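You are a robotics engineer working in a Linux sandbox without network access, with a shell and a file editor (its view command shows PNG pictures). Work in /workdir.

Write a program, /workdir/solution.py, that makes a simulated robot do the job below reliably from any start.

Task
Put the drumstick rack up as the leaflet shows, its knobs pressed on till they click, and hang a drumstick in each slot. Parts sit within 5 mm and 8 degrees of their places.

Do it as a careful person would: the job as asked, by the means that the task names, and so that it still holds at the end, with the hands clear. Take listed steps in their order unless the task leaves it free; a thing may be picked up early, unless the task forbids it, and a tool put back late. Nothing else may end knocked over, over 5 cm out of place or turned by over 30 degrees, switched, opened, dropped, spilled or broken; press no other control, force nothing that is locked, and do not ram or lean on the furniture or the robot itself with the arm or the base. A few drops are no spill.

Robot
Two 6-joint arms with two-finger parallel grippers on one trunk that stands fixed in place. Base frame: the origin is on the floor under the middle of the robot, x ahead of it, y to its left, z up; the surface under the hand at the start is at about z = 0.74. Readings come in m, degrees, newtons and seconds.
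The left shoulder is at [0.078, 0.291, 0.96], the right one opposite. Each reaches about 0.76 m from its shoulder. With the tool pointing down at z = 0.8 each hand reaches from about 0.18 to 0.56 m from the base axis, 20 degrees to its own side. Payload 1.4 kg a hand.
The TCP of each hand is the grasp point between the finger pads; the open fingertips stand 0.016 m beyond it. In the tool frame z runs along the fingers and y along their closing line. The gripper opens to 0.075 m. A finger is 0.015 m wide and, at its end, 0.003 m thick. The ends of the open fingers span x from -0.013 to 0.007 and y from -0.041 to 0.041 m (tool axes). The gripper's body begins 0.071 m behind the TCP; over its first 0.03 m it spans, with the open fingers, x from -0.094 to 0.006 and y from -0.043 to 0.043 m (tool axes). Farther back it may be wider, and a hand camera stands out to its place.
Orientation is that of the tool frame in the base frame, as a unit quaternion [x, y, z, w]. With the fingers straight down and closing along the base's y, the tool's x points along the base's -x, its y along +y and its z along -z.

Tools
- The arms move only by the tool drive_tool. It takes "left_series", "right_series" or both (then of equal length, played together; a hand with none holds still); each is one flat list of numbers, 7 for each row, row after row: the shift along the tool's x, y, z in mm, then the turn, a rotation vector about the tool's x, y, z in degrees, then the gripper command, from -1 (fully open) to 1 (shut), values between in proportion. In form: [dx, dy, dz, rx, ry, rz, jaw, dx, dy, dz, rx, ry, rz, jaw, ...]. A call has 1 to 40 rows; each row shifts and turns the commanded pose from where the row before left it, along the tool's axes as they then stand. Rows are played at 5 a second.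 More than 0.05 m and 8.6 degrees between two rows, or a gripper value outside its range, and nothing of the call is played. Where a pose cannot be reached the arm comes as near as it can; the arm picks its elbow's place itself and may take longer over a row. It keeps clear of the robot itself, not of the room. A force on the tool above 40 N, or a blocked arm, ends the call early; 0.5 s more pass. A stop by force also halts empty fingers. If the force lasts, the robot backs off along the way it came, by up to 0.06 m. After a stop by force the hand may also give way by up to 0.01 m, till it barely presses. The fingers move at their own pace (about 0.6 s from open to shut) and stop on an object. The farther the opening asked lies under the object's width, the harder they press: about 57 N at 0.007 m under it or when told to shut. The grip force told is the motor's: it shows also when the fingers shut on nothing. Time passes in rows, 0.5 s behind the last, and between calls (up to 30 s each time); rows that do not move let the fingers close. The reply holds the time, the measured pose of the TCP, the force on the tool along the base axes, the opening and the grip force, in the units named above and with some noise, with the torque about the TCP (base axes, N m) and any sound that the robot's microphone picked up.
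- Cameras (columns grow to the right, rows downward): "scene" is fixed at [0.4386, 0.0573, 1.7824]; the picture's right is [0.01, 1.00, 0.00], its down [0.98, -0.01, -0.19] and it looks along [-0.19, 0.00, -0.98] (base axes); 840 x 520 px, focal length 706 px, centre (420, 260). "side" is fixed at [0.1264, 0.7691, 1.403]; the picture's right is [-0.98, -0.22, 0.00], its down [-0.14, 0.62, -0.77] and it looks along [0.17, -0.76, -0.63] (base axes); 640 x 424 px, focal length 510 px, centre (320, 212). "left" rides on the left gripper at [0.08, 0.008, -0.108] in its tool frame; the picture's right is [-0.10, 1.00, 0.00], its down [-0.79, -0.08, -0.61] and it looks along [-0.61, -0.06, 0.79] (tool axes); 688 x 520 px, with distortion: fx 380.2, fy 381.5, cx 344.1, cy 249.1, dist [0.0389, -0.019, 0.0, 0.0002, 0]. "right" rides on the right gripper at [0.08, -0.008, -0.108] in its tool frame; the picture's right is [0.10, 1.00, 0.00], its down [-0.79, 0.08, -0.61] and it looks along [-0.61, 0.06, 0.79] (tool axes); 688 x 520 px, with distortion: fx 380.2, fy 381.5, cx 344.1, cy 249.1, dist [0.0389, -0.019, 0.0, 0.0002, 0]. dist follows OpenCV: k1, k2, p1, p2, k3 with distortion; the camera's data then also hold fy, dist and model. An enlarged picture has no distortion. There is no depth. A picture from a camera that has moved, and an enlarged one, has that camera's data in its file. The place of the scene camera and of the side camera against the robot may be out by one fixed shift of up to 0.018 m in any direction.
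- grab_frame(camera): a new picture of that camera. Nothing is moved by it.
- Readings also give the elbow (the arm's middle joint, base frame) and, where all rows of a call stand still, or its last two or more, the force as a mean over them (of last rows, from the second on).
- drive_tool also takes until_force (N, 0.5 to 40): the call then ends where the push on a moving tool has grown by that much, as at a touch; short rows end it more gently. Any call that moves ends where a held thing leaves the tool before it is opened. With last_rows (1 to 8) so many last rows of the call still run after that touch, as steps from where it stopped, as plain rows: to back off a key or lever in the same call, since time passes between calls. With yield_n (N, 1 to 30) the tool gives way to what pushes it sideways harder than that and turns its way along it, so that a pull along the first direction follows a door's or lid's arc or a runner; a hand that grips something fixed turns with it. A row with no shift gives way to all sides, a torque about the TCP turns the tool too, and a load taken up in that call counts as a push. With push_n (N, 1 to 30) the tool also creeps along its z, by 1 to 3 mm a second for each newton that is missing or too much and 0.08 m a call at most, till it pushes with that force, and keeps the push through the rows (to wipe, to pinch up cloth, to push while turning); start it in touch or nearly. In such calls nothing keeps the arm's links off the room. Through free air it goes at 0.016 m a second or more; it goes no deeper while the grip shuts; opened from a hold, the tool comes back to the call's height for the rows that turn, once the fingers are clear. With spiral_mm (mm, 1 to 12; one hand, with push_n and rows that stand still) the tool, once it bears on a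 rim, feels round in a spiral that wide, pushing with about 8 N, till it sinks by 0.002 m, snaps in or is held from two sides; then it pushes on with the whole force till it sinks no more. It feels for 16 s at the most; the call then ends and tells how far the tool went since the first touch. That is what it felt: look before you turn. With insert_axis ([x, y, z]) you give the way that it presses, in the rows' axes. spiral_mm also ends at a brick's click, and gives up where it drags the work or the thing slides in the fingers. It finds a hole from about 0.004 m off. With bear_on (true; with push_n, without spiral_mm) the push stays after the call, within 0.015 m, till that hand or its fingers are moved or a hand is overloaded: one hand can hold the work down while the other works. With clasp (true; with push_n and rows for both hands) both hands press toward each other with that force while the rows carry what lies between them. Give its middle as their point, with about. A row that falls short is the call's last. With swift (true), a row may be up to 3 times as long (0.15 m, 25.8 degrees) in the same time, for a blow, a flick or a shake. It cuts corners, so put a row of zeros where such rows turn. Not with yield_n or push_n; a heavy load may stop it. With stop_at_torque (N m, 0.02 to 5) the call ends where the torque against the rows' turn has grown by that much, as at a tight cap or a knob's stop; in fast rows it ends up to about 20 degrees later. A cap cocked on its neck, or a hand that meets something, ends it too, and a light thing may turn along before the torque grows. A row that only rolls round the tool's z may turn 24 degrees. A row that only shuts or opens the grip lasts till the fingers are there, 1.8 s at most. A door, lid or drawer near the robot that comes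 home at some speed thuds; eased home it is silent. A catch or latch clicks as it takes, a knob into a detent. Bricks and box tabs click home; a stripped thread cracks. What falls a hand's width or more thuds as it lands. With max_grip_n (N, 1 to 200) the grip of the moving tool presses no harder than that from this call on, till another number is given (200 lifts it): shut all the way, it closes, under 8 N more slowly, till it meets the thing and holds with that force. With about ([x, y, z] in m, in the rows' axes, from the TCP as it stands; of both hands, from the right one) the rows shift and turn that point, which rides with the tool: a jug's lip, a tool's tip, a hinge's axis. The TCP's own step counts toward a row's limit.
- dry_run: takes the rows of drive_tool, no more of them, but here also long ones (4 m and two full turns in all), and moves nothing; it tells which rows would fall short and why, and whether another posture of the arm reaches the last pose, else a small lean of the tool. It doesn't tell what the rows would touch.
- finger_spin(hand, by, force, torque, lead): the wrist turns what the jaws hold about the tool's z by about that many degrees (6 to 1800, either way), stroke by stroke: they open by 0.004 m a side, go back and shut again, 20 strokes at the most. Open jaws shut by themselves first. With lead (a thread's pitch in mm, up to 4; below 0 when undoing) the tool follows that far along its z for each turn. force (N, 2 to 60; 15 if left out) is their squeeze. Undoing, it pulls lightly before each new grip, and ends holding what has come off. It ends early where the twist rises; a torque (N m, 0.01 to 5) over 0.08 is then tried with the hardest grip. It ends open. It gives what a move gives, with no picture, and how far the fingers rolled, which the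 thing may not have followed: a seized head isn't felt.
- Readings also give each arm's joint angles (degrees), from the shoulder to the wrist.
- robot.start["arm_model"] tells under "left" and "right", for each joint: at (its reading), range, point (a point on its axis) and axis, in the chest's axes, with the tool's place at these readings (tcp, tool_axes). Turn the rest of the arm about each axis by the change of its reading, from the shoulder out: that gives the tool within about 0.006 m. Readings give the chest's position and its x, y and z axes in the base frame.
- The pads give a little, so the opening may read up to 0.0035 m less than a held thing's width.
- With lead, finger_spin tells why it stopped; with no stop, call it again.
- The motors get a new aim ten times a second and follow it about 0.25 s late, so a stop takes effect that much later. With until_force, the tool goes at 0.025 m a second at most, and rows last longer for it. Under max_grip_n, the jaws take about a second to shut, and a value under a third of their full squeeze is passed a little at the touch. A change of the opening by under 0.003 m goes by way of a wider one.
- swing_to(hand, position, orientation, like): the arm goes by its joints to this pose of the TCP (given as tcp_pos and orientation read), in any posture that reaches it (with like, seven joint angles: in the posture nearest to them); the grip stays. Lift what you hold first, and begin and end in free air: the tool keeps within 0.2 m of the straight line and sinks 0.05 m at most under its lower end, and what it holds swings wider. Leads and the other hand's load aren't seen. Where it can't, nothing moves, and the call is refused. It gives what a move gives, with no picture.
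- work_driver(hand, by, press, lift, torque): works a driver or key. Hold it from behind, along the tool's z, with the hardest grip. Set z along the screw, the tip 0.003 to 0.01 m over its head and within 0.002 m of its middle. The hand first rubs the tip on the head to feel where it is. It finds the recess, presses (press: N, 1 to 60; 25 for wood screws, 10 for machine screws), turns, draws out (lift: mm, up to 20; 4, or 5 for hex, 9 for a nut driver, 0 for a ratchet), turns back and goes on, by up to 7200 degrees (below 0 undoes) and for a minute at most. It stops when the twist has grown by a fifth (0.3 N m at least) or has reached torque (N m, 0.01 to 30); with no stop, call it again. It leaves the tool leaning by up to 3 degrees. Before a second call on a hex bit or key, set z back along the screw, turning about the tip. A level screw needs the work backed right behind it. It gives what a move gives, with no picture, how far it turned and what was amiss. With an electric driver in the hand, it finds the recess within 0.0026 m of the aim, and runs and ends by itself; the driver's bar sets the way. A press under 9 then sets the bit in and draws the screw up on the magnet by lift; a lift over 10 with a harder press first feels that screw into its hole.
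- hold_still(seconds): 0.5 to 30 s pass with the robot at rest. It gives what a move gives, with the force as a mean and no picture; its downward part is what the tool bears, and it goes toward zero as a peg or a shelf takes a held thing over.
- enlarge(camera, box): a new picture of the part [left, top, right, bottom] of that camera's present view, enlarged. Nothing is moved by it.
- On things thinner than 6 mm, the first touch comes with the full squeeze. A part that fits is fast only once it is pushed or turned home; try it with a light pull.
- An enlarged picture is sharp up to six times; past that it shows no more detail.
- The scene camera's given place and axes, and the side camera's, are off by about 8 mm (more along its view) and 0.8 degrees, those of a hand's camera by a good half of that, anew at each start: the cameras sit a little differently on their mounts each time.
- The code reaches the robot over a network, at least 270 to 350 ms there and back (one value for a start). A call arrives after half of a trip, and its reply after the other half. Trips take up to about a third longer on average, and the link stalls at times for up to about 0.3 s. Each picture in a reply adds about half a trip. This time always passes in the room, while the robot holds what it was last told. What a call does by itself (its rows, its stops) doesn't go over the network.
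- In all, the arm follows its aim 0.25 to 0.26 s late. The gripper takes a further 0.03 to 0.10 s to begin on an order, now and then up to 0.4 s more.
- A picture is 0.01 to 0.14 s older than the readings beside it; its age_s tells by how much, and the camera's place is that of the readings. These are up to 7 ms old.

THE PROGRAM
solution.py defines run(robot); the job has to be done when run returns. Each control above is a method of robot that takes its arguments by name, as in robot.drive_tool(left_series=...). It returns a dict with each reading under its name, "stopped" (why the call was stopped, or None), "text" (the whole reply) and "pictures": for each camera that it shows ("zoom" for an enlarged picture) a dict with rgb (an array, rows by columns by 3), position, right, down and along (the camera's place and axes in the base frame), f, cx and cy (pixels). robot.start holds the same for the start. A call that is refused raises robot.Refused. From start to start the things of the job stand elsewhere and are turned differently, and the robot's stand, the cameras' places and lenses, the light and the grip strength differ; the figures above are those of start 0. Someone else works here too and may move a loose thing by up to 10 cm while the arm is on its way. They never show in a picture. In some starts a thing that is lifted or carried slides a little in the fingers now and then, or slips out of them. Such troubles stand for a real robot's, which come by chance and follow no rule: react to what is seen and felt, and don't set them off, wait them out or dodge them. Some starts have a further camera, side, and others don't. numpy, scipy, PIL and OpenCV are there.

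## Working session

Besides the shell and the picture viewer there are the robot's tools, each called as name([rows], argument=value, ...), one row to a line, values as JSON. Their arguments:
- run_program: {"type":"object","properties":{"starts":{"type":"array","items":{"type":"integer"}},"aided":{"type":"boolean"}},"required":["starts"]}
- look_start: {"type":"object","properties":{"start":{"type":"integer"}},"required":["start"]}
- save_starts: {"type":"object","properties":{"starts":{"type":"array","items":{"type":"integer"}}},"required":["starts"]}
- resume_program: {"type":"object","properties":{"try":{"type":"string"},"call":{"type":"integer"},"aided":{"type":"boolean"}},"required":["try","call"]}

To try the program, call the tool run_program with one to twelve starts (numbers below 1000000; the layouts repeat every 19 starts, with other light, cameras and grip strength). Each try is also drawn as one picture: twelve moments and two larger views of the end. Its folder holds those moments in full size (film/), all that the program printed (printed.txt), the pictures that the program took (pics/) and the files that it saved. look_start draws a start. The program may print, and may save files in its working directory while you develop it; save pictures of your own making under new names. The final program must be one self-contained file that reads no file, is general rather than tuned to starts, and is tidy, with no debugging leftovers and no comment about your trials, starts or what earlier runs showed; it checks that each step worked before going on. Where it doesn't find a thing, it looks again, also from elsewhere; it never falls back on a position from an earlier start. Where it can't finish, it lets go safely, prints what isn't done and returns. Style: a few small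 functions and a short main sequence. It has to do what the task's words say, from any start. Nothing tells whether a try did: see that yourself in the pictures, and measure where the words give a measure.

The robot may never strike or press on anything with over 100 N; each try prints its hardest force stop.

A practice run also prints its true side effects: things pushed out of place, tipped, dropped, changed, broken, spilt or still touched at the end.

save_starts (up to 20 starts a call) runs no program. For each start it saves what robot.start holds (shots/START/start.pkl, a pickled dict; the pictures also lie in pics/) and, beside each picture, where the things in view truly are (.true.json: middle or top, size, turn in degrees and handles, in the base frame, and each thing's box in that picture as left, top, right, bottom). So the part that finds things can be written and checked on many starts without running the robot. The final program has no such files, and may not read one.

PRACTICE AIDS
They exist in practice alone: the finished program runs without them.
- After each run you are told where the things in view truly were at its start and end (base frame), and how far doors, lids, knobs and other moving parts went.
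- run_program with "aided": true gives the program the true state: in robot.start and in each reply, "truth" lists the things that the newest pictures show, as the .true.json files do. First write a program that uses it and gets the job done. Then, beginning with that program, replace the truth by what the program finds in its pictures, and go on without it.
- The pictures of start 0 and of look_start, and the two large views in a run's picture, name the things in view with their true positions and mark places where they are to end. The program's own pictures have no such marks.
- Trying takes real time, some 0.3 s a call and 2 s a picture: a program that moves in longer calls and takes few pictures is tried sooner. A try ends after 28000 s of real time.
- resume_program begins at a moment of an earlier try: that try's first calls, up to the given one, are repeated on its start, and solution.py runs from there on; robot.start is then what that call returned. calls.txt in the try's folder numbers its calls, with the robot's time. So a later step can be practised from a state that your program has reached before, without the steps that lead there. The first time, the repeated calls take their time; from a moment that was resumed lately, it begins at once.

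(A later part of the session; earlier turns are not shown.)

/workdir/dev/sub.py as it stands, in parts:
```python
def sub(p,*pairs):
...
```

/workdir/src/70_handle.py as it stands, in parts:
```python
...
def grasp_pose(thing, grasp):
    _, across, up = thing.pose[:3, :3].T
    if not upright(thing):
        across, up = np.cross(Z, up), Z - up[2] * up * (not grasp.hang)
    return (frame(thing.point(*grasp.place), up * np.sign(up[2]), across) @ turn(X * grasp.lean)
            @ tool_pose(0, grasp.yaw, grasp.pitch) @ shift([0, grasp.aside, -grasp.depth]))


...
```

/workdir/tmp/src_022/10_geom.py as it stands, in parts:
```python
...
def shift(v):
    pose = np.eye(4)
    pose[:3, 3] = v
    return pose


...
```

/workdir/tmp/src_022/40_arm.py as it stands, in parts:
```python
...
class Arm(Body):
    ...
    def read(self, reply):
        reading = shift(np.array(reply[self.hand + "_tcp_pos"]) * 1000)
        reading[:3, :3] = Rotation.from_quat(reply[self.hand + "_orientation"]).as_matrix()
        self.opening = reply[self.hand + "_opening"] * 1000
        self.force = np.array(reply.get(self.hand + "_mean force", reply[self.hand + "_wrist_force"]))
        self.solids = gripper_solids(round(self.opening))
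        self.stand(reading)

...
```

```bash
cd /workdir && ls && wc -l src/* && cat src/70_handle*
```

```text
__pycache__
build.sh
dev
final.sh
pics
runs
shots
solution.py
src
start0
tmp
  137 src/10_geom.py
  156 src/20_shapes.py
  349 src/30_vision.py
   90 src/40_arm.py
  317 src/50_cell.py
  298 src/60_find.py
  107 src/65_watch.py
  270 src/70_handle.py
  180 src/80_build.py
 1904 total
# ---------------------------------------------------------------- picking up and putting down

# The place on the thing and its width there, how much wider the fingers open, the hand's turn
# relative to the thing as it lies, and how far toward the fingertips the place lies. Then, if the
# thing is to swing down in a light grip as it is lifted, the hand's pitch when it hangs; and, in
# a tight spot, how far the hand leans about the thing's length and comes in off its middle.
Grasp = collections.namedtuple("Grasp", "place width spare yaw pitch depth hang lean aside", defaults=[0, 0, 0])
Choice = collections.namedtuple("Choice", "ease arm thing grasp", defaults=[0, None, None, None])

PITCHES = (-38, -30, -24, -20, -17, -14, -11, -8, -5, 0, 6, 12, 20, 28, 37, 46)
GRASP_RANGES = {
    "post": [(np.outer((80, 90, 70, 99, 60), Z), [12], (16, 8), (0, 180), PITCHES, (8.5, 12.5))],
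    "bar": [([(-11, 26.5, 4.5), (-11, -26.5, 4.5)], [35], [13], (0, 180), PITCHES, (8, 13.5)),
            ([(0, 26.5, 4.5), (0, -26.5, 4.5)], [48], (13, 8), (90, -90), PITCHES, (9, 13.5))],
    "knob": [(np.outer((11, 5), Z), [22], [14], range(0, 360, 15), PITCHES, [9])],
    "drumstick": [([Z], [24], [9], (0, 180), PITCHES, [8], (15, 25, 35))],
}
# Any grip at all, good only for getting a thing out into the open.
ROUGH = (0, 180), (0, 25, -25, 50), (11, 14), [0], (0, 14, -14, 30, -30), (0, 3, -3)
LOW_PITCHES = (51, 53, 55, 57)
ROUGH_RANGES = {
    "post": [(np.outer((80, 50, 110, 25, 133, 7), Z), [12], [9], *ROUGH), ([Z * 152], [8], [9], *ROUGH)],
    "bar": [([(0, y, 4.5) for y in np.arange(-132.5, 133, 53)], [48], [9], (90, -90), (0, 25, -25), [14], [0], [0], (0, 3, -3))],
    "knob": [([Z * 11], [22], [9], range(0, 360, 20), *ROUGH[1:])],
    "drumstick": [([-Z * z], [width], [13], *ROUGH) for z, width in ((78, 44), (16, 13), (-1, 24))]
    + [(np.outer((-82, -92, -100), Z), [44], [10], (0, 180), LOW_PITCHES, [12], [0], (0, 14, -14), [0])],
}
LIFT, HOIST = shift(Z * 45), shift(Z * 145)
LIGHT_GRIP, FULL_GRIP = 5, 200
# How far off its way a thing may lean, and how it may be tilted when it is put down.
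LEANS = {"drumstick": (0, 7, -7, 14, -14)}
LANDINGS = {"drumstick": (0, -35), "knob": (0, 24, -24)}


def upright(thing):
    return abs(thing.axis[2]) > 0.7


def liking(grasp):
    awkward = np.abs([grasp.pitch / 200, grasp.hang / 400, grasp.lean / 120, grasp.aside / 20])
    return np.prod(1 - awkward) * 8 / grasp.depth * (1 if grasp.spare > 8 else 0.6)


def chance_after(failed, grasp):
    alike = (failed.yaw, failed.depth) == (grasp.yaw, grasp.depth)
    return 0.9 - 0.25 * alike - 0.15 * (norm(np.subtract(failed.place, grasp.place)) < 15)


def grasps(thing, ranges=GRASP_RANGES):
    """The grasps out of these ranges that suit a thing as it lies, the best liked first."""
    options = [Grasp(*values) for entry in ranges[thing.kind] for values in itertools.product(*entry)]
    options = [g._replace(hang=0) for g in options] if upright(thing) else [g for g in options if g.yaw % 180 == 0]
    return sorted(options, key=liking, reverse=True)


def grasp_pose(thing, grasp):
    _, across, up = thing.pose[:3, :3].T
    if not upright(thing):
        across, up = np.cross(Z, up), Z - up[2] * up * (not grasp.hang)
    return (frame(thing.point(*grasp.place), up * np.sign(up[2]), across) @ turn(X * grasp.lean)
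            @ tool_pose(0, grasp.yaw, grasp.pitch) @ shift([0, grasp.aside, -grasp.depth]))


def above(thing, grasp, height=45):
    """The tool's pose on its way down to a grasp; that way slants if the hand is low or near the pedestal."""
    if grasp.pitch in LOW_PITCHES:
        return grasp_pose(thing, grasp) @ shift(-Z * height)
    return shift(height * (Z + X * ramp(thing.middle()[0], 205, 185) / 2)) @ grasp_pose(thing, grasp)


def withdrawn(tool):
    return shift(Z * 20) @ tool @ shift(-Z * 28)


def lifted(thing, grasp):
    """The tool's pose once the thing has been picked up, and that pose as seen from the thing."""
    if not grasp.hang:
        return above(thing, grasp), inv(thing.pose) @ grasp_pose(thing, grasp._replace(aside=0))
    return (HOIST @ grasp_pose(thing, grasp._replace(pitch=grasp.hang)),
            tool_pose(grasp.place, 0, grasp.hang) @ shift(-Z * grasp.depth))


def ease(room, tools, least):
    """How comfortably the tool can take all these poses; zero if no more than the least asked."""
    postures, worst = [], 14
    for tool in tools:
        postures.append(room.arm.joints(tool))
        if postures[-1] is None or (worst := min(worst, joint_room(postures[-1]))) <= least:
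            return 0
    for q in postures[::-1]:
        if (worst := min(worst, 3 * room.gap(q))) <= least:
            return 0
    return worst


def best_way(room, ways, hold, least=0):
    """The easiest of some ways of the held thing, with its ease; the fingers have to open level."""
    best = 0, None
    for way in (way for way in ways if abs(way[-1, 2] @ hold[:, 1]) < 0.3):
        tools = [*way @ hold, withdrawn(way[-1] @ hold)]
        best = max(best, (ease(room, tools, max(best[0], least)), way), key=lambda entry: entry[0])
    return best


def choose_grasp(cell, things, ways, least=1.5, options=()):
    """The easiest choice for picking one of the things up and taking it along one of the ways, if there are any.

    It is the better if it leaves the thing room to turn a little in the fingers.
    """
    best = Choice()
    for thing, arm in itertools.product(things, cell.arms):
        room, missed = Room(cell, arm, [thing], alone=True), cell.missed(thing)
        for grasp in options or grasps(thing):
            tool, (raised, hold) = grasp_pose(thing, grasp), lifted(thing, grasp)
            luck = np.prod([chance_after(old, grasp) for old in missed])
            needed = max(best.ease / luck, least) / liking(grasp)
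            if score := ease(room.carry(grasp.width + (-4 if grasp.hang else 4)), [tool], needed):
                room.carry(grasp.width + (-4 if grasp.hang else grasp.spare))
                score = min(score, ease(room, [*between(raised, tool, 5), above(thing, grasp), tool], needed))
            if score and ways and (score := min(score, best_way(room, ways, hold, needed)[0])):
                score = (score + min(score, *(best_way(room, ways, hold @ turn(Y * slip))[0] for slip in (-5, 5)))) / 2
            best = max(best, Choice(score * liking(grasp) * luck, arm, thing, grasp), key=lambda choice: choice.ease)
    log("grasp", best[0], best[1] and (best[1].hand, best[2].kind, best[2].point()), best[3] and tuple(best[3]))
    return best


def check_load(cell, arm, *cameras):
    """Looks at the held thing, which may have slid in the fingers."""
    confirm(cell, arm.load, *(cell.picture(camera) for camera in (arm.camera, *cameras)))


def take_hold(cell, arm, thing, grasp):
    """Grips a thing, looking at it on the way in."""
    cell.misses.append((thing.middle(), grasp))
    arm.jaw, arm.grasp = grasp.width + grasp.spare, grasp
    approach(cell, arm, [above(thing, grasp), grasp_pose(thing, grasp), lifted(thing, grasp)[0]])
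    for height, within in ((27, 5), (0, 1)):
        confirm(cell, thing, cell.picture(arm.camera))
        if Room(cell, arm, [thing]).gap_at(grasp_pose(thing, grasp)) < -4:
            raise Setback(f"the {thing.kind} has got out of the hand's reach")
        settle(cell, arm, above(thing, grasp, height), within)
    log("at grasp", twist_between(arm.pose, grasp_pose(thing, grasp)), arm.force)
    set_jaw(cell, arm, 0, max_grip_n=LIGHT_GRIP if grasp.hang else FULL_GRIP)
    log("opening", arm.opening, arm.force)
    if not -max(5, grasp.width / 4) < arm.opening - grasp.width < 3:
        raise Setback(f"the fingers missed the {thing.kind}")
    cell.misses.pop()
    arm.load = thing
    cell.put(arm.grip, arm, GRIP_DOUBT[thing.kind], arm.pose @ shift(Z * grasp.depth))
    cell.put(thing, arm.grip, np.zeros(6), arm.pose @ inv(lifted(thing, grasp)[1]))


def pick(cell, arm, thing, grasp):
    """Grips and lifts a thing; one that swings down is gripped firmly as soon as it hangs free."""
    rise, floor = inv(grasp_pose(thing, grasp)) @ lifted(thing, grasp)[0], thing.cloud()[:, 2].min()
    take_hold(cell, arm, thing, grasp)
    raised = arm.pose @ rise
    if grasp.hang:
        lowest = apply(raised @ inv(arm.pose), thing.cloud())[:, 2].min()
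        glide(cell, arm, shift(Z * (floor + 5 - lowest)) @ raised, pace=0.2, wait=2)
        set_jaw(cell, arm, 0, max_grip_n=FULL_GRIP)
    glide(cell, arm, raised, pace=0.2, wait=2)
    check_load(cell, arm)


def holding(arm, pose):
    """The tool's pose at which the held thing has this pose."""
    return pose @ inv(arm.load.pose) @ arm.pose


def way_for_load(cell, arm, ways):
    """The easiest of the ways for the thing as it is held, or None."""
    room, hold = Room(cell, arm, alone=True).carry(arm.grasp.width + arm.grasp.spare), holding(arm, np.eye(4))
    found = (best_way(room, [way @ turn(Y * lean) for way in ways], hold)[1] for lean in LEANS.get(arm.load.kind, [0]))
    return next((way for way in found if way is not None), None)


def carry_to(cell, arm, ways):
    """Brings the held thing to the beginning of one of the ways, and returns that way."""
    for _ in range(3):
        if (way := way_for_load(cell, arm, ways)) is None:
            raise Setback(f"the {arm.load.kind} cannot be brought to its place in this grip")
        approach(cell, arm, holding(arm, way))
        cell.belief.track(arm.grip, GRIP_DOUBT[arm.load.kind])
        before = arm.grip.state
        with contextlib.suppress(Setback):
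            check_load(cell, arm)
        if norm(twist_between(before, arm.grip.state)) < 5:
            break
    return way


def let_go(cell, arm):
    arm.load = None
    set_jaw(cell, arm, arm.grasp.width + arm.grasp.spare)
    glide(cell, arm, withdrawn(arm.pose), pace=0.2)


def free_places(cell, thing, near):
    """Poses in which a thing could rest clear of all else, those near a point first."""
    kind, places, jitter = thing.kind, [], np.random.default_rng(len(cell.misses))
    others = cKDTree(cloud_tree(t for t in [*cell.things, *cell.fixtures, cell.pedestal] if t is not thing).data[:, :2])
    spots = apply(cell.board.pose, list(itertools.product(range(-100, 101, 25), range(-375, 376, 30), [0])))
    spots = spots[(np.abs(apply(inv(cell.pan.pose), spots)[:, :2]) > (60, 172)).any(1)]
    spread = 50 + 80 * len(cell.missed(thing))
    rests = [(rest, yaws) for rest, yaws in RESTS[kind][:2] if rest[2, 2] * thing.axis[2] > -0.7]
    for (rest, yaws), point in itertools.product(rests, spots):
        for yaw in range(0, 360, 45) if len(yaws) > 1 else yaws:
            cloud = Body(kind, pose := shift(point) @ turn(Z * yaw) @ rest).cloud()
            if (gap := min(others.query(cloud[::7, :2], distance_upper_bound=40)[0].min(), 40)) > 10:
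                cost = norm(point - near) - 300 * pose[2, 2] - 160 * np.sqrt(gap) + jitter.normal(0, spread)
                places.append((cost, shift(Z * (point[2] - cloud[:, 2].min())) @ pose))
    return [pose for _, pose in sorted(places, key=lambda place: place[0])]


def ways_down(thing, place):
    """Ways to put a thing down so that it comes to rest in this place."""
    cloud, ways = Body(thing.kind).cloud(), []
    for tilt in LANDINGS.get(thing.kind, [0]) if min(place[2, 2], thing.axis[2]) < 0.7 else [0]:
        pose = place @ shift(cloud.mean(0)) @ turn(Y * tilt) @ shift(-cloud.mean(0))
        sunk = apply(place, cloud)[:, 2].min() - apply(pose, cloud)[:, 2].min()
        way = np.array([shift(Z * (sunk + height)) @ pose for height in (45, 2)])
        ways += [way @ turn(Z * spin) for spin in SPINS[thing.kind]]
    return ways


def put_down(cell, arm, places):
    """Lays the held thing in the easiest of some places."""
    thing = arm.load
    way = carry_to(cell, arm, [way for place in places for way in ways_down(thing, place)])
    with contextlib.suppress(Setback):
        settle(cell, arm, holding(arm, way[-1]), 2)
    cell.lay(thing, 1, min(places, key=lambda place: norm((ways_down(thing, place)[0] - way)[..., 2:] * (30, 1))))
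    let_go(cell, arm)


def relay(cell, thing, ways):
    """Moves a thing to where it is easily picked up for these ways; tells whether that was possible.

    When that has failed before, any new place will do as a step on the way.
    """
    places = free_places(cell, thing, ways[0][0][:3, 3] * (0.7, 0.3, 1))[:40]
    usual, rough = (choose_grasp(cell, [thing], [], 1.2, grasps(thing, r)) for r in (GRASP_RANGES, ROUGH_RANGES))
    manners = [(3, grasps(thing))] * bool(usual.ease > 3) + [(1.2, [rough.grasp])] * bool(rough.arm)
    emptied = copy.copy(cell)
    emptied.things = [other for other in cell.things if other is not thing]
    for anywhere, manner, place in itertools.product((False, True)[:1 + len(cell.missed(thing))], manners, places):
        choice = choose_grasp(cell, [thing], ways_down(thing, place), *manner)
        if choice.arm and (anywhere or choose_grasp(emptied, [Body(thing.kind, place)], ways, 4).arm):
            pick(cell, *choice[1:])
            put_down(cell, choice.arm, [place])
            return True
    return False


def fetch(cell, kind, ways):
    """Picks up a loose thing of this kind, so that it can go along one of the ways; returns the arm."""
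    if not (things := sorted(cell.loose(kind), key=lambda thing: len(cell.missed(thing)))):
        raise Setback(f"no loose {kind} is to be seen")
    thing = things[1:] and choose_grasp(cell, things, ways).thing or things[0]
    examine(cell, thing)
    choice = choose_grasp(cell, [thing], ways)
    if choice.ease < (3, 1)[len(cell.missed(thing)) % 2] and relay(cell, thing, ways):
        examine(cell, thing)
        choice = choose_grasp(cell, [thing], ways)
    if not choice.arm:
        cell.misses.append((thing.middle(), grasps(thing)[0]))
        raise Setback(f"no {kind} can be reached")
    pick(cell, *choice[1:])
    return choice.arm
```

```bash
cd /workdir && cat src/50_cell*
```

```text
# ---------------------------------------------------------------- the robot and what it knows

class Cell:
    """The robot, with its estimate of its arms and of the things that it has found."""

    def __init__(self, robot):
        self.robot, self.belief, self.things, self.fixtures = robot, Belief(), [], []
        self.sounds, self.misses, self.fitted, self.first_views, self.first_places = [], [], set(), [], {}
        self.left, self.right = self.arms = [Arm(hand, robot.start) for hand in SIDE]
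        self.scene = Body("scene", told_pose(robot.start["pictures"]["scene"]))
        self.casts = {name: colour_cast(picture["rgb"]) for name, picture in robot.start["pictures"].items()}
        self.wide = {camera: View(robot.start["pictures"][camera.kind], camera, self.casts[camera.kind])
                     for camera in (self.scene, self.left.camera, self.right.camera)}
        self.level, self.pedestal = Body("level", shift(Z * BOARD_TOP)), Body("pedestal")
        self.leaflet = (0, np.inf)
        self.belief.track(self.level, (25, 25, 8, 0, 0, 1.5))
        self.belief.track(self.scene, (9, 9, 15, 0.5, 0.5, 0.5))
        for arm in self.arms:
            self.belief.track(arm, ARM_DOUBT)
            for scale in (1.5, 1):
                self.wide[arm.camera].shade([arm])
                align([self.wide[arm.camera]], [arm], scale * np.array([4, 4, 4, 0.2, 0.2, 0.2]), arm.camera)

    def all(self, kind):
        return [thing for thing in self.things if thing.kind == kind]

    def loose(self, kind):
        return [thing for thing in self.all(kind) if thing.parent is self.level]

    @property
    def board(self):
        return self.all("board")[0]

    @property
    def pan(self):
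        return self.all("pan")[0]

    @property
    def rack(self):
        return [self.pan] + [thing for thing in self.things if thing.parent is self.pan]

    @property
    def loads(self):
        return [arm.load for arm in self.arms if arm.load]

    def other(self, arm):
        return self.right if arm is self.left else self.left

    @property
    def limbs(self):
        return [self.pedestal, *self.arms, *self.left.links, *self.right.links]

    def put(self, thing, parent, doubt, pose=None):
        """Notes that a thing now goes with that parent."""
        pose = thing.pose if pose is None else pose
        thing.parent, thing.state = parent, inv(parent.pose) @ pose
        self.belief.track(thing, doubt)

    def lay(self, thing, share=1, pose=None):
        """Notes that a thing lies loose, with that share of the usual doubt."""
        self.put(thing, self.level, share * np.array(LYING_DOUBT[thing.kind]), pose)

    def missed(self, thing):
        """The grasps that have failed where this thing lies."""
        return [grasp for place, grasp in self.misses if norm(place - thing.middle()) < 15]

    def call(self, control, **arguments):
        try:
            return control(**arguments)
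        except self.robot.Refused as refusal:
            raise Setback(refusal) from refusal

    def picture(self, camera, points=None):
        """A new view from a camera, enlarged about the points if they are given."""
        if points is None:
            picture = self.call(self.robot.grab_frame, camera=camera.kind)["pictures"][camera.kind]
        else:
            full, pixels = self.wide[camera].size, self.wide[camera].project(points)[0]
            size = full * np.clip(((np.ptp(pixels, axis=0) + 50) / full).max(), 0.2, 0.95)
            corner = np.clip((pixels.min(0) + pixels.max(0) - size) / 2, 0, full - size)
            box = np.int32([*corner, *(corner + size)]).tolist()
            picture = self.call(self.robot.enlarge, camera=camera.kind, box=box)["pictures"]["zoom"]
        if camera.parent:
            camera.parent.stand(told_pose(picture) @ inv(camera.parent.told_mount))
        return View(picture, camera, self.casts[camera.kind])

    def study(self, *views, least=0.3, guesses=1):
        """Refines the estimate by fresh views: the large things place the cameras, then the rest follow."""
        large = [thing for thing in self.things if thing.kind in LANDMARKS and thing not in self.loads]
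        shade(views, self.limbs + self.things)
        self.belief.fit(views, large, least, guesses)
        for arm in (arm for arm in self.arms if arm.load):
            self.belief.fit([view for view in views if view.camera is self.other(arm).camera], [arm], 0.45)
        shade(views, self.limbs + self.things)
        for thing in (thing for thing in self.things if thing not in large):
            self.belief.fit(views, [thing], 0.3 if thing in self.loads else 0.42)

    def drive(self, arm, rows, **options):
        """Plays the rows; a stop that was not asked for, or the load's loss, is a setback."""
        before = arm.q
        for first in range(0, len(rows), 40):
            series = [round(float(v), 3) for row in rows[first:first + 40]
                      for v in (*row, 1 - 2 * arm.jaw / FULL_OPENING)]
            reply = self.call(self.robot.drive_tool, **{arm.hand + "_series": series}, **options)
            self.sounds += [sound for sound in ("snap", "click") if sound in str(reply.get("heard"))]
            if "pop" in str(reply.get("heard")):
                self.fitted.clear()
            if reply["stopped"]:
                break
        for each in self.arms:
            each.read(reply)
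        keep = np.r_[np.ones(24), np.full(6, np.exp(-norm(arm.q - before) / 40))]
        self.belief.fade(arm, keep, ARM_DOUBT)
        arm.step(keep * arm.state, 0)
        if arm.load and (arm.opening < 3 or "left the tool" in str(reply["stopped"])):
            arm.opening = 0
            raise Setback(f"the {arm.load.kind} slipped out of the fingers")
        if reply["stopped"] and not {"until_force", "push_n"} & set(options):
            raise Setback(reply["stopped"])
        return reply


# ---------------------------------------------------------------- moving

STILL = [np.zeros(6)]
LEVERS = np.array([8, 8, 7, 4.5, 4, 4])
SAFE_GAP, CLOUD_GRAIN = 15, 1.4
BOARD = (-150, -440, -99), (150, 440, 0)
FLOORS = {"board": BOARD, "pan": ((-60, -172, -99), (60, 172, 4)), "tray": ((-135, -110, -99), (135, 110, 2))}
PEDESTAL = (-80, -433, 795), (162.5, 433, 857)


def box_gap(points, low, high):
    beyond = np.maximum(low - points, points - high)
    return norm(np.maximum(beyond, 0), axis=1) + np.minimum(beyond.max(1), 0)


def segment_gap(points, start, end):
    share = np.clip((points - start) @ (end - start) / norm(end - start) ** 2, 0, 1)
    return norm(points - start - share[:, None] * (end - start), axis=1)


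def floors(cell):
    return [(inv(thing.pose), FLOORS[thing.kind]) for thing in cell.things if thing.kind in FLOORS]


def floor_gap(points, slabs):
    """How far points are from the table, the board and the floors of the pan and the tray."""
    gaps = [box_gap(apply(to_slab, points), *box) for to_slab, box in slabs]
    return np.min([*gaps, apply(slabs[0][0], points)[:, 2] + BOARD_THICK], axis=0)


def cloud_tree(bodies):
    return cKDTree(np.vstack([np.zeros(3)] + [body.cloud() for body in bodies]))


class Room:
    """Judges how clear an arm would be of the things, the leaflet, the table and the robot.

    With alone, the other arm is taken to be parked.
    """

    def __init__(self, cell, arm, ignore=(), alone=False):
        other = cell.other(arm)
        self.arm, self.to_board, self.leaflet, self.floors = arm, inv(cell.board.pose), cell.leaflet, floors(cell)
        self.things = cloud_tree(t for t in cell.things + cell.fixtures if t not in (cell.board, arm.load, *ignore))
        if alone:
            other = copy.copy(other)
            other.links = [Body(link.kind) for link in other.links]
            other.stand(parked(other))
        self.other = cloud_tree([other, *other.links])
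        self.upper_cloud, *self.link_clouds = (Body(link.kind).cloud() for link in arm.links)
        self.carry(arm.opening, arm.load and apply(inv(arm.pose), arm.load.cloud()))

    def carry(self, opening, load=None):
        sight = np.outer(np.linspace(0.15, 1, 12), self.arm.told_mount[:3, 3])
        clouds = [solid.cloud for solid in gripper_solids(round(opening))] + [sight]
        self.cloud = np.vstack(([] if load is None else [load]) + clouds)
        self.fine = len(self.cloud) - sum(map(len, clouds[2:]))
        return self

    def points(self, links):
        return np.vstack([*map(apply, (links[-1], links[2], links[3]), (self.cloud, *self.link_clouds))])

    def gaps(self, q):
        """The clearances from the things, the surroundings, the other arm and the rest of the robot.

        Fingers may brush a floor. From its pedestal the robot keeps off by its readings too.
        """
        if q is None:
            return np.full(4, -np.inf)
        links = self.arm.true_links(q)
        points, shoulder, elbow = self.points(links), links[0][:3, 3], links[2][:3, 3]
        hand, (x, y, z) = points[:len(self.cloud)], apply(self.to_board, points).T
        beside_leaflet = np.minimum(np.abs(y - self.leaflet[0]) - self.leaflet[1], 400 - z)
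        surroundings = np.min([floor_gap(points, self.floors) + 1.5, 300 - x, 670 - z, 740 - np.abs(points[:, 1]),
                               np.maximum(0.866 * (150 - x) + 0.5 * (z + 8), beside_leaflet)], axis=0)
        things = np.sqrt(np.maximum(self.things.query(points, distance_upper_bound=40)[0] ** 2 - CLOUD_GRAIN ** 2, 0))
        other = self.other.query(np.vstack([points, apply(links[1], self.upper_cloud)])[::2], distance_upper_bound=70)[0]
        by_readings = box_gap(self.points(link_poses(self.arm.hand, q)), *PEDESTAL).min()
        own = min(box_gap(points, *PEDESTAL).min() - 2, max(by_readings - 7, (by_readings - 2) / 3),
                  segment_gap(hand, shoulder, elbow).min() - 60,
                  segment_gap(hand, shoulder, shoulder - 130 * Z).min() - 65, hand[:, 0].min() - 40)
        bulk = 4 * (np.arange(len(points)) >= self.fine)
        return np.array([(things - bulk).min(), (surroundings - bulk).min(), other.min() - 25, own])

    def gap(self, q):
        return self.gaps(q).min()

    def gap_at(self, tool):
        return self.gap(self.arm.joints(tool))


def joint_steps(start, end, step):
    return np.linspace(start, end, int(norm((end - start) * LEVERS) / step) + 2)[1:]


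def arches(room, tool):
    """Nearly straight ways for a load, as postures between their ends; low ones over the board's middle first."""
    poses, shares = between(room.arm.pose, tool, 10)[1:], np.sin(np.arange(1, 10) * np.pi / 10) ** 0.7
    inward = -(room.to_board @ poses[4])[0, 3] * ramp(norm(tool[:3, 3] - room.arm.point()), 60, 200)
    bulges = itertools.product(range(-100, 51, 25), (0, 40, -40), range(0, 101, 20))
    for bulge in sorted(bulges, key=lambda bulge: np.abs(bulge - inward * X) @ (0.6, 0.7, 1)):
        yield [room.arm.joints(shift(share * np.array(bulge)) @ pose) for share, pose in zip(shares, poses)]


def route(room, tool, attempts=600):
    """Joint postures that lead to a pose by clear ways, found by growing a tree from each end; or None."""
    start, goal = room.arm.q, room.arm.joints(tool)
    if goal is None:
        return None
    random = np.random.default_rng(len(room.arm.trail))
    margin = np.minimum(room.gaps(start), room.gaps(goal)) - 2
    margin = np.minimum(margin, np.clip(margin.min(), SAFE_GAP / 3, SAFE_GAP))

    def needed(q):
        return np.minimum(SAFE_GAP, margin + 0.1 * norm((q - [start, goal]) * LEVERS, axis=1).min() - 1)

    def clear(a, b):
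        return all((room.gaps(q) > needed(q)).all() for q in random.permutation(joint_steps(a, b, 14)))

    def shortened(path):
        onward = next(k for k in range(len(path) - 1, 0, -1) if k == 1 or clear(path[0], path[k]))
        return path[:1] + (shortened(path[onward:]) if onward < len(path) - 1 else path[-1:])

    for path in arches(room, tool) if room.arm.load else ():
        if all((room.gaps(q) > margin).all() for q in path) and all(map(clear, [start, *path], [*path, goal])):
            log("arch", [room.arm.true_links(q)[-1][:3, 3].round() for q in (start, path[4], goal)])
            return [start, *path, goal]
    trees, via, trail = ([[start]], [[goal]]), (start + goal) / 2, room.arm.trail[-30:]
    for attempt in range(attempts):
        if (room.gaps(via) > margin).all():
            paths = [min(tree, key=lambda path: norm((path[-1] - via) * LEVERS)) for tree in trees]
            reached = [clear(path[-1], via) for path in paths]
            if all(reached):
                return shortened(paths[0] + [via] + paths[1][::-1])
            for tree, path in itertools.compress(zip(trees, paths), reached):
                tree.append(path + [via])
        via = start + random.random() * (goal - start) + random.normal([0, -12, -4, 0, 0, 0], min(5 + attempt / 4, 30))
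        via = trail.pop() if trail and attempt > 40 else np.clip(via, JOINT_LOW + 3, JOINT_HIGH - 3)
    return None


def travel(cell, arm, tool):
    """Takes the tool to a pose on a way that is clear."""
    if not (path := route(Room(cell, arm), tool)):
        raise Setback("no clear way for the arm")
    arm.trail += path
    steps = [q for a, b in itertools.pairwise(path) for q in joint_steps(a, b, 30)]
    cell.drive(arm, arm.rows([link_poses(arm.hand, q)[-1] for q in steps], 1) + STILL)


def park(cell, arm):
    """Takes an arm aside; the other one goes first if it may be in the way."""
    for each in [arm] if route(Room(cell, arm), parked(arm), 200) else [cell.other(arm), arm]:
        travel(cell, each, parked(each))


def approach(cell, arm, tools):
    """Travels to the first of some poses, after the other arm has made room for all of them."""
    room, alone = Room(cell, arm), Room(cell, arm, alone=True)
    if any(room.gap_at(t) < min(2 * SAFE_GAP, alone.gap_at(t) - 3) for t in tools) or not route(room, tools[0], 150):
        park(cell, cell.other(arm))
    travel(cell, arm, tools[0])


def glide(cell, arm, tool, pace=0.3, wait=1, **options):
    """Moves the tool straight to a pose nearby."""
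    q = arm.joints(tool)
    reading = arm.reading @ inv(arm.pose) @ tool if q is None else link_poses(arm.hand, q)[-1]
    return cell.drive(arm, arm.rows([reading], pace) + STILL * wait, **options)


def settle(cell, arm, tool, within, points=((0, 0, 0),)):
    """Feels its way to a pose till these points of the tool are where they should be."""
    lag = np.zeros(3)
    for tries in range(8):
        miss = apply(tool, points) - apply(arm.pose, points)
        if norm(miss * (1, 1, 0.5), axis=1).max() < within + max(tries - 4, 0) / 2:
            return
        if tries and norm(lag := lag + miss.mean(0)) > 13:
            break
        glide(cell, arm, tool, pace=0.1, wait=2, until_force=14)
    raise Setback("something is in the hand's way")


def set_jaw(cell, arm, opening, **options):
    if opening != arm.jaw or options:
        arm.jaw = opening
        cell.drive(arm, STILL * 2, **options)


def parked(arm):
    """A pose aside, from which the hand's camera overlooks its end of the board."""
    return tool_pose([280, -430 * SIDE[arm.hand], 1030], 35 * SIDE[arm.hand], 18)
```

```bash
cd /workdir && cat src/80_build* && cat tmp/r7.py tmp/r6.py && cat build.sh final.sh
```

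```text
# ---------------------------------------------------------------- putting the rack up

PATIENCE = 10


def line_up(cell, arm, seat):
    """Carries the held thing to the mouth of its seat; returns its whole way, seen from the seat."""
    tolerance, origin = FITTINGS[seat.kind].tolerance, seat.pose(cell)
    way = inv(origin) @ carry_to(cell, arm, seat.ways(cell))
    expect(cell, arm.load)
    sweep = apply(origin, way[:, :3, 3]) - apply(origin, way[0, :3, 3])
    sight_in(cell, arm, seat, tolerance * np.r_[1.1, 1.1, 2], sweep)
    guide(cell, arm, seat, way[1], 1.5)
    check_load(cell, arm, cell.other(arm).camera)
    sight_in(cell, arm, seat, (1.5, 1.5, 3), sweep)
    guide(cell, arm, seat, way[2], 1.3 * tolerance)
    return way


def guide(cell, arm, seat, pose, within):
    """Feels the held thing's way to a pose as seen from its seat."""
    points = apply(inv(holding(arm, np.eye(4))), np.array(FITTINGS[seat.kind].mouths) * Y)
    settle(cell, arm, holding(arm, seat.pose(cell) @ pose), within, points)


def press_home(cell, arm):
    """Presses the held knob down, till it clicks or as hard as is safe, and eases off again."""
    for _ in range(6):
        if cell.sounds or arm.force[2] > 25:
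            break
        glide(cell, arm, shift(-Z * 3.5) @ arm.pose, pace=0.05, wait=2)
        log("press", arm.force)
    if arm.force[2] > 8:
        glide(cell, arm, shift(Z * arm.force[2] / 4) @ arm.pose, pace=0.1)


def put_in(cell, arm, seat, way):
    """Moves the held thing into its seat; if it does not go in, it is drawn back unless it clicks on."""
    cell.sounds.clear()
    try:
        for pose in way[3:]:
            guide(cell, arm, seat, pose, 2)
        if seat.kind == "knob":
            return press_home(cell, arm)
        check_load(cell, arm, cell.other(arm).camera)
        if cell.belief.match(*cell.rack) < 0.5:
            expect(cell, cell.pan)
        log("misfit", seat.misfit(cell, arm.load, way[-1][:3, 3]), seat.misfit(cell, arm.load), cell.belief.match(*cell.rack, benefit=1))
        if seat.misfit(cell, arm.load, way[-1][:3, 3]) > 8:
            raise Setback(f"the {seat.name} did not go into its place")
    except Setback:
        for pose in way[2::-1]:
            if arm.opening > 3 and not cell.sounds:
                guide(cell, arm, seat, pose, 4)
        if not cell.sounds:
            raise
        guide(cell, arm, seat, way[-1], 3)


def release(cell, arm, seat):
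    """Lets go of the thing in its seat, and looks whether it stays there."""
    thing = arm.load
    cell.belief.fade(cell.pan, 0.995, LYING_DOUBT["pan"])
    for part in cell.rack[1:]:
        cell.belief.fade(part, 0.8, FITTINGS[part.kind].doubt)
    cell.put(thing, cell.pan, FITTINGS[seat.kind].doubt, seat.pose(cell))
    let_go(cell, arm)
    if cell.sounds:
        cell.fitted.add(thing)
    confirm(cell, thing, *(cell.picture(each.camera) for each in cell.arms))
    log("INSTALLED", seat.name, seat.misfit(cell, thing), twist_between(seat.pose(cell), thing.pose))


def set_right(cell, seat, thing):
    """Grips a thing that is nearly in its seat and moves it there; a knob beside its pin is picked up.

    A knob that sits right and makes no sound when it is pressed again has clicked before.
    """
    beside = seat.kind == "knob" and norm((thing.point() - seat.pose(cell)[:3, 3])[:2]) > 5
    _, arm, _, grasp = choose_grasp(cell, [thing], [way if beside else way[-1:] for way in seat.ways(cell)], 0)
    if not arm:
        raise Setback(f"the {seat.name} cannot be set right")
    if beside:
        return pick(cell, arm, thing, grasp)
    take_hold(cell, arm, thing, grasp)
    way = inv(seat.pose(cell)) @ min(seat.ways(cell), key=lambda way: norm(way[-1] - thing.pose))
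    way[3:] = way[-1]
    put_in(cell, arm, seat, way)
    release(cell, arm, seat)
    cell.fitted.add(thing)


def install(cell, seat):
    if not cell.loads and seat.occupant(cell):
        set_right(cell, seat, seat.occupant(cell))
    if not seat.occupant(cell):
        arm = next((arm for arm in cell.arms if arm.load), None) or fetch(cell, seat.kind, seat.ways(cell))
        put_in(cell, arm, seat, line_up(cell, arm, seat))
        release(cell, arm, seat)
    if not seat.done(cell):
        raise Setback(f"the {seat.name} is not home yet")


def back_off(cell):
    """Notes what has slipped away, opens fingers that hold nothing, and lifts the hands clear."""
    for arm in cell.arms:
        if arm.load and arm.opening < 3:
            cell.things.remove(arm.load)
            arm.load = None
        if not arm.load and not arm.jaw:
            set_jaw(cell, arm, min(arm.opening + arm.grasp.spare, FULL_OPENING))
        if Room(cell, arm).gap(arm.q) < SAFE_GAP:
            glide(cell, arm, LIFT @ arm.pose, pace=0.2, until_force=15)


def empty_hands(cell):
    for arm in (arm for arm in cell.arms if arm.load):
        put_down(cell, arm, free_places(cell, arm.load, arm.point())[:150])


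def open_seats(cell):
    return [seat for seat in SEATS if not seat.done(cell)]


def recover(cell, afresh):
    """Gets the hands clear, looks at everything anew, and puts down what cannot go on as it is held."""
    back_off(cell)
    for arm in cell.arms:
        cell.belief.fade(arm, 0.99, ARM_DOUBT)
    for thing in (thing for kind in LYING_DOUBT if kind != "board" for thing in cell.loose(kind)):
        cell.belief.fade(thing, 0.96, LYING_DOUBT[thing.kind])
    look_again(cell)
    for arm, seat in itertools.product((arm for arm in cell.arms if arm.load), open_seats(cell)[:1]):
        if afresh or seat.kind != arm.load.kind or seat.occupant(cell) or way_for_load(cell, arm, seat.ways(cell)) is None:
            empty_hands(cell)


def assemble(cell):
    """Works through the seats in the leaflet's order, looking anew after each setback and at the end."""
    setbacks, unsure = collections.Counter(), False
    while unsure or open_seats(cell):
        seat = next(iter(open_seats(cell)), None)
        try:
            if unsure:
                recover(cell, afresh=setbacks[seat] % 4 == 3)
            else:
                install(cell, seat)
            unsure = not unsure and not open_seats(cell)
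        except Setback as setback:
            print("Setback:", setback)
            log("SETBACK", setback)
            setbacks[seat], unsure = setbacks[seat] + 1, True
            if setbacks[seat] == PATIENCE:
                return


def withdraw(cell):
    """Leaves the hands empty and clear."""
    for step in (back_off, empty_hands):
        with contextlib.suppress(Setback):
            step(cell)
    for arm in cell.arms:
        with contextlib.suppress(Setback):
            if arm.load:
                drop = arm.load.cloud()[:, 2].min() - cell.level.point()[2]
                glide(cell, arm, shift(-Z * drop) @ arm.pose, until_force=8)
                cell.lay(arm.load)
                let_go(cell, arm)
            park(cell, arm)


def run(robot):
    cell = take_stock(robot)
    if cell.things:
        try:
            assemble(cell)
        finally:
            withdraw(cell)
    for seat in open_seats(cell):
        print(f"Not done: the {seat.name}")
__name__='x';exec(open('/workdir/tmp/r6.py').read())
def pick(c,a,t,g):
    print('  pick',a.hand,tuple(g));o=c.other(a);o.stand(parked(o))
    a.opening=g.width+g.spare;a.solids=gripper_solids(a.opening);print('  route in',bool(route(Room(c,a),above(t,g))))
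    a.stand(link_poses(a.hand,a.joints(lifted(t,g)[0]))[-1]);a.load,a.grasp=t,g;a.opening=g.width;c.put(t,a,np.zeros(6),a.pose@inv(lifted(t,g)[1]))
def put_down(c,a,p):
    w=way_for_load(c,a,ways_down(a.load,p[0]));print('  to',p[0][:3,3],p[0][:3,2],round(heading(p[0][:3,0])),'route out',w is not None and bool(route(Room(c,a),holding(a,w)[0])))
for a in sys.argv[1:]:
    d,call=a.split('/');c=at('023_start'+d,int(call));seat=open_seats(c)[0];t0=time.time()
    t=min(c.loose(seat.kind),key=lambda t:norm(t.middle()-c.pan.point()));print(a,t.middle(),t.axis,'direct %.1f'%choose_grasp(c,[t],seat.ways(c)).ease)
    ch=choose_grasp(c,[t],[],.1,grasps(t,ROUGH_RANGES));print('  rough %.1f'%ch.ease,ch.arm and (ch.arm.hand,tuple(ch.grasp)))
    for k in range(2):
        r=relay(c,t,seat.ways(c));print('  ',r,'%.0fs'%(time.time()-t0),flush=True)
        if r: break
        c.misses.append((t.middle(),grasps(t)[0]))
    else: print([(*p[:2,3].round().tolist(),round(heading(p[:3,0]))) for p in free_places(c,t,c.pan.point())[:12]])
exec(open('/workdir/dev/cell.py').read())
_LOG=open(os.devnull,'w')
def at(d,call):
    R=[r for r in load(d) if r[3] is not None];return cell_of(d,round(R[call][3]['time_s']*10))
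if __name__=='__main__':
  c=at('023_start164',173);t=c.loose('bar')[0];s=BAR;print(t.pose,c.board.point(),c.pan.point())
  for a in c.arms:
    room=Room(c,a,[t],alone=True).carry(48)
    for g in grasps(t):
        if g.pitch==0 and g.depth>10 and g.width==35:
            q=a.joints(grasp_pose(t,g));print(a.hand,tuple(g),room.gaps(q),q is not None and joint_room(q),best_way(room,s.ways(c),lifted(t,g)[1])[0])
#!/bin/bash
# usage: build.sh [extra files]  (dev build with recorder)
cd /workdir; cat src/*.py "$@" dev/rec.py > solution.py; python -m py_compile solution.py && wc -l solution.py
#!/bin/bash
# final build: no log lines, no recorder
cd /workdir; python - <<'PY'
import glob,re
s='\n\n\n'.join(open(f).read().strip('\n') for f in sorted(glob.glob('src/*.py')))+'\n'
s=re.sub(r'(?m)^ *log\(.*\n','',s)
open('solution.py','w').write(s)
print(len(s.splitlines()),'lines; longest',max(map(len,s.splitlines())),'; over 120:',sum(len(l)>120 for l in s.splitlines()))
PY
python -m py_compile solution.py; python -m pyflakes solution.py 2>/dev/null; grep -nE "\blog\(|DEV|open\(|pickle" solution.py
```

```bash
cd /workdir && cat src/65_watch* && cat dev/gym.py tmp/plan_all.py dev/g.sh; nproc
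```

```text
# ---------------------------------------------------------------- looking closely

def watch(cell, arm, target, cost, sweep=(0,)):
    """Takes a hand's camera to a clear view of the target, if it can, by the line of sight that costs least.

    It keeps out of the way of the other arm, which is going to shift by the offsets in sweep.
    """
    room, other = Room(cell, arm).carry(FULL_OPENING), cell.other(arm)
    room.other = cKDTree(np.vstack([room.other.data + offset for offset in sweep]))
    screens = cloud_tree(body for body in [other, *other.links, cell.pedestal, *cell.things]
                         if norm(body.cloud() - target, axis=1).min() > 22)
    options = []
    for view in itertools.product((200, 260, 340, 430), range(-135, 136, 15), range(5, 70, 15), [0], (-0.5, 0, 0.5)):
        tool = arm.looking(target, *view)
        if (q := arm.joints(tool)) is not None and joint_room(q) > 3:
            sight = apply(tool, arm.camera.state[:3, 3]) - target
            options.append((cost(sight) + norm((q - arm.q) * LEVERS) / 8000, q, tool, sight))
    usable = (tool for _, q, tool, sight in sorted(options, key=lambda option: option[0])
              if (screens.query(np.linspace(target, target + sight, 50))[0] > np.linspace(4, 25, 50)).all()
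              and room.gap(q) > 18)
    for tool in itertools.islice(usable, 0, 60, 3):
        if route(room, tool, 150):
            arm.jaw = FULL_OPENING
            log("watch", arm.hand, "from", apply(tool, arm.camera.state[:3, 3]) - target)
            travel(cell, arm, tool)
            return True
    return False


def around(points, margin):
    return (np.reshape(points, (-1, 1, 3)) + margin * np.r_[np.eye(3), -np.eye(3)]).reshape(-1, 3)


def doubt_after(doubt, weights, sight):
    """What is left of a doubt about a point after a look along this line of sight."""
    left = inv(inv(doubt) + (np.eye(3) - np.outer(unit(sight), unit(sight))) * (1000 / norm(sight)) ** 2)
    return np.sqrt(np.diag(left) @ weights / weights.max())


def sight_in(cell, arm, seat, tolerances, sweep):
    """Has the other hand look from several sides till the held thing's place over its seat is known that well."""
    helper, weights = cell.other(arm), 1 / np.square(tolerances)
    for _ in range(3):
        doubts = [(point, cell.belief.between(arm.load, seat.base(cell), point))
                  for point in apply(seat.pose(cell), FITTINGS[seat.kind].mouths)]
        point, doubt = max(doubts, key=lambda entry: np.diag(entry[1]) @ weights)
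        log("doubt", seat.kind, np.sqrt(np.diag(doubt)))
        cost = functools.partial(doubt_after, doubt, weights)
        if np.diag(doubt) @ weights < 1 or not watch(cell, helper, point, cost, sweep):
            break
        views = [*map(cell.picture, (arm.camera, helper.camera)), cell.picture(helper.camera, around(point + 10 * Z, 40))]
        confirm(cell, arm.load, *views)
        follow(cell, cell.pan, views)
        expect(cell, *cell.rack)


def from_above(cell, thing):
    """A close view of a thing by the scene camera, once the arms have got out of its way."""
    for arm in cell.arms:
        if segment_gap(cloud_tree([arm, *arm.links]).data, thing.middle(), cell.scene.point()).min() < 120:
            park(cell, arm)
    view = cell.picture(cell.scene, around(thing.cloud(), 20))
    cell.study(view)
    return view


def from_aside(cell, thing):
    """A close view of a thing by the nearer hand, from low down and across its length."""
    arm, slant = cell.left if thing.middle()[1] > 0 else cell.right, 72 if thing.kind == "knob" else 50
    watch(cell, arm, thing.middle() - 7 * Z,
          lambda sight: abs(angle(sight, Z) - slant) / 40 + norm(sight) / 1000 + abs(unit(sight) @ thing.axis) / 3)
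    cell.study(cell.picture(arm.camera))
    return cell.picture(arm.camera, around(thing.cloud(), 20))


def lies(thing):
    """The poses that a loose thing could have where it is."""
    yield thing.pose
    yield from (thing.pose @ flip for flip in POST_FLIPS * (thing.kind == "post"))
    for rest, yaws in RESTS["knob"] * (thing.kind == "knob"):
        yield from (shift(thing.middle() - 10 * Z) @ turn(Z * yaw) @ rest for yaw in yaws)


def fit_lying(body, top, side):
    """Fits a body to two views and scores it; which end of a post is which often shows only from above."""
    top, belief = top.frozen([]), Belief()
    belief.track(body, LYING_DOUBT[body.kind])
    belief.track(top.camera, (1.5, 1.5, 0, 0, 0, 0))
    belief.fit([top, side], [body])
    return belief.match(body) + (body.kind == "post" and align([top], [body], np.zeros(6)))


def examine(cell, thing):
    """Looks closely at a loose thing, from above and from the side, to see just how it lies."""
    screens, best = cell.limbs + [other for other in cell.things if other is not thing], thing
    top, side = from_above(cell, thing).frozen(screens), from_aside(cell, thing)
    for _ in range(2 if thing.kind == "post" else 1):
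        bodies = [Body(thing.kind, pose) for pose in lies(best)]
        scores = [fit_lying(body, top, side.frozen(screens)) - 0.06 * (angle(body.axis, thing.axis) > 45)
                  for body in bodies]
        best = bodies[np.argmax(scores)]
        log("lies", thing.kind, [(round(float(m), 2), round(angle(b.axis, Z)), round(heading(b.axis))) for m, b in [*zip(scores, bodies)][:2] + sorted([*zip(scores, bodies)][2:], key=lambda t: -t[0])[:3]], best.point() - thing.point())
    if norm(best.point() - thing.point()) > 2.5:
        cell.lay(thing, 0.2, best.pose)
    confirm(cell, thing, side)

_drive=Cell.drive;_pick=pick;_D={};_relay=relay
def relay(*a):
    _D['relay']=True
    try: return _relay(*a)
    finally: _D['relay']=False
def pick(cell,arm,thing,grasp):
    if 'rng' not in _D:
        _D['rng']=np.random.default_rng(int(abs(cell.robot.start['left_tcp_pos'][0])*1e6+cell.robot.start['pictures']['scene']['f']*100));_D['left']=dict(zip(SEATS,_PLAN))
    _D['n']=None;seat=open_seats(cell)[0]
    if not _D.get('relay') and _D['left'][seat]>0: _D['n']=int(_D['rng'].integers(6,32))+(16 if grasp.hang else 0);_D['seat']=seat
    _pick(cell,arm,thing,grasp)
def _dr(c,arm,rows,**o):
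    moving=sum(bool(r.any()) for r in rows)
    if arm.load and _D.get('n') and moving:
        if moving<_D['n']: _D['n']-=moving
        else:
            n,_D['n']=_D['n'],None;_drive(c,arm,rows[:n],**o);log('DROPPED',arm.load.kind,arm.load.middle(),arm.load.axis);_D['left'][_D['seat']]-=1
            c.robot.drive_tool(**{arm.hand+'_series':[v for j in (1-2*min(arm.opening+12,75)/75,)*3+(1,)*3 for v in (0,0,0,0,0,0,j)]});rows=STILL;o={}
    return _drive(c,arm,rows,**o)
Cell.drive=_dr
PATIENCE=6
_PLAN=[0,1,1,1,1,1,0,1,0,1]
#!/bin/bash
# dev/g.sh RUN from to [pattern] [width]
awk -v a=$2 -v b=$3 '{n=substr($1,2)+0} n>=a&&n<=b' /workdir/runs/$1/log.txt | grep -E "${4:-SETB|INST|YES|lies|\] grasp|DROPPED|opening}" | sed 's/array//g; s/  */ /g' | uniq | cut -c1-${5:-170}
2
```

```bash
cd /workdir && cat dev/sub.py && cat > tmp/e1.py <<'E'
exec(open('/workdir/dev/sub.py').read())
sub('70','return grasp_pose(thing, grasp) @ shift(-Z * height)','return grasp_pose(thing, grasp) @ shift(-Z * height * 1.6)',
 '.min(), 40)) > 10:','.min(), 40)) > 5:')
E
python tmp/e1.py && ./build.sh && time timeout 550 python tmp/r7.py 166/651 164/173 165/129 163/335
```

```text
def sub(p,*pairs):
    import glob
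    p=glob.glob('/workdir/src/'+p+'*')[0] if p[0].isdigit() else '/workdir/'+p;s=open(p).read()
    for a,b in zip(pairs[::2],pairs[1::2]):
        if isinstance(a,tuple):
            i=s.index(a[0]);j=s.index(a[1],i+1) if a[1] else len(s);s=s[:i]+b+s[j:]
        else:
            assert s.count(a)==1,(p,s.count(a),a);s=s.replace(a,b)
    open(p,'w').write(s)
2023 solution.py
166/651 [430.94 126.73 781.27] [ 0.99 -0.11 -0.02] direct 0.0
  rough 0.0 None
   False 10s
   False 15s
[(356.0, 287.0, 45), (407.0, 393.0, -135), (315.0, 295.0, 0), (290.0, 325.0, 0), (419.0, 379.0, -90), (448.0, 355.0, 180), (423.0, 325.0, 180), (444.0, 271.0, 90), (340.0, 385.0, 0), (357.0, 363.0, -135), (270.0, -329.0, 90), (423.0, 295.0, 180)]
164/173 [329.51  68.44 760.99] [ 0. -0.  1.] direct 0.0
  rough 1.7 ('right', ((0, np.float64(132.5), 4.5), 48, 9, -90, 0, 14, 0, 0, 3))
   False 7s
   False 10s
[]
165/129 [401.27 -93.79 769.15] [ 0.99 -0.03  0.11] direct 1.8
  rough 8.0 ('right', (array([  0.,   0., 152.]), 8, 9, 0, 0, 14, 0, 0, 0))
  pick right (array([  0.,   0., 152.]), 8, 9, 0, 0, 14, 0, 0, 0)
  route in True
  to [ 314.19 -235.34  760.82] [1. 0. 0.] 0 route out True
   True 20s
163/335 [441.34  72.   780.68] [ 1.   -0.04 -0.03] direct 0.0
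  rough 0.0 None
   False 12s
   False 18s
[(295.0, -32.0, -90), (295.0, -139.0, 90), (270.0, -229.0, 90), (334.0, 56.0, 135), (295.0, -122.0, -90), (291.0, -236.0, 0), (295.0, -199.0, 90), (341.0, -236.0, 0), (295.0, -169.0, 90), (295.0, -109.0, 90), (374.0, -236.0, 180), (334.0, 206.0, 135)]
real	1m5.775s
user	1m5.437s
sys	0m0.223s
```

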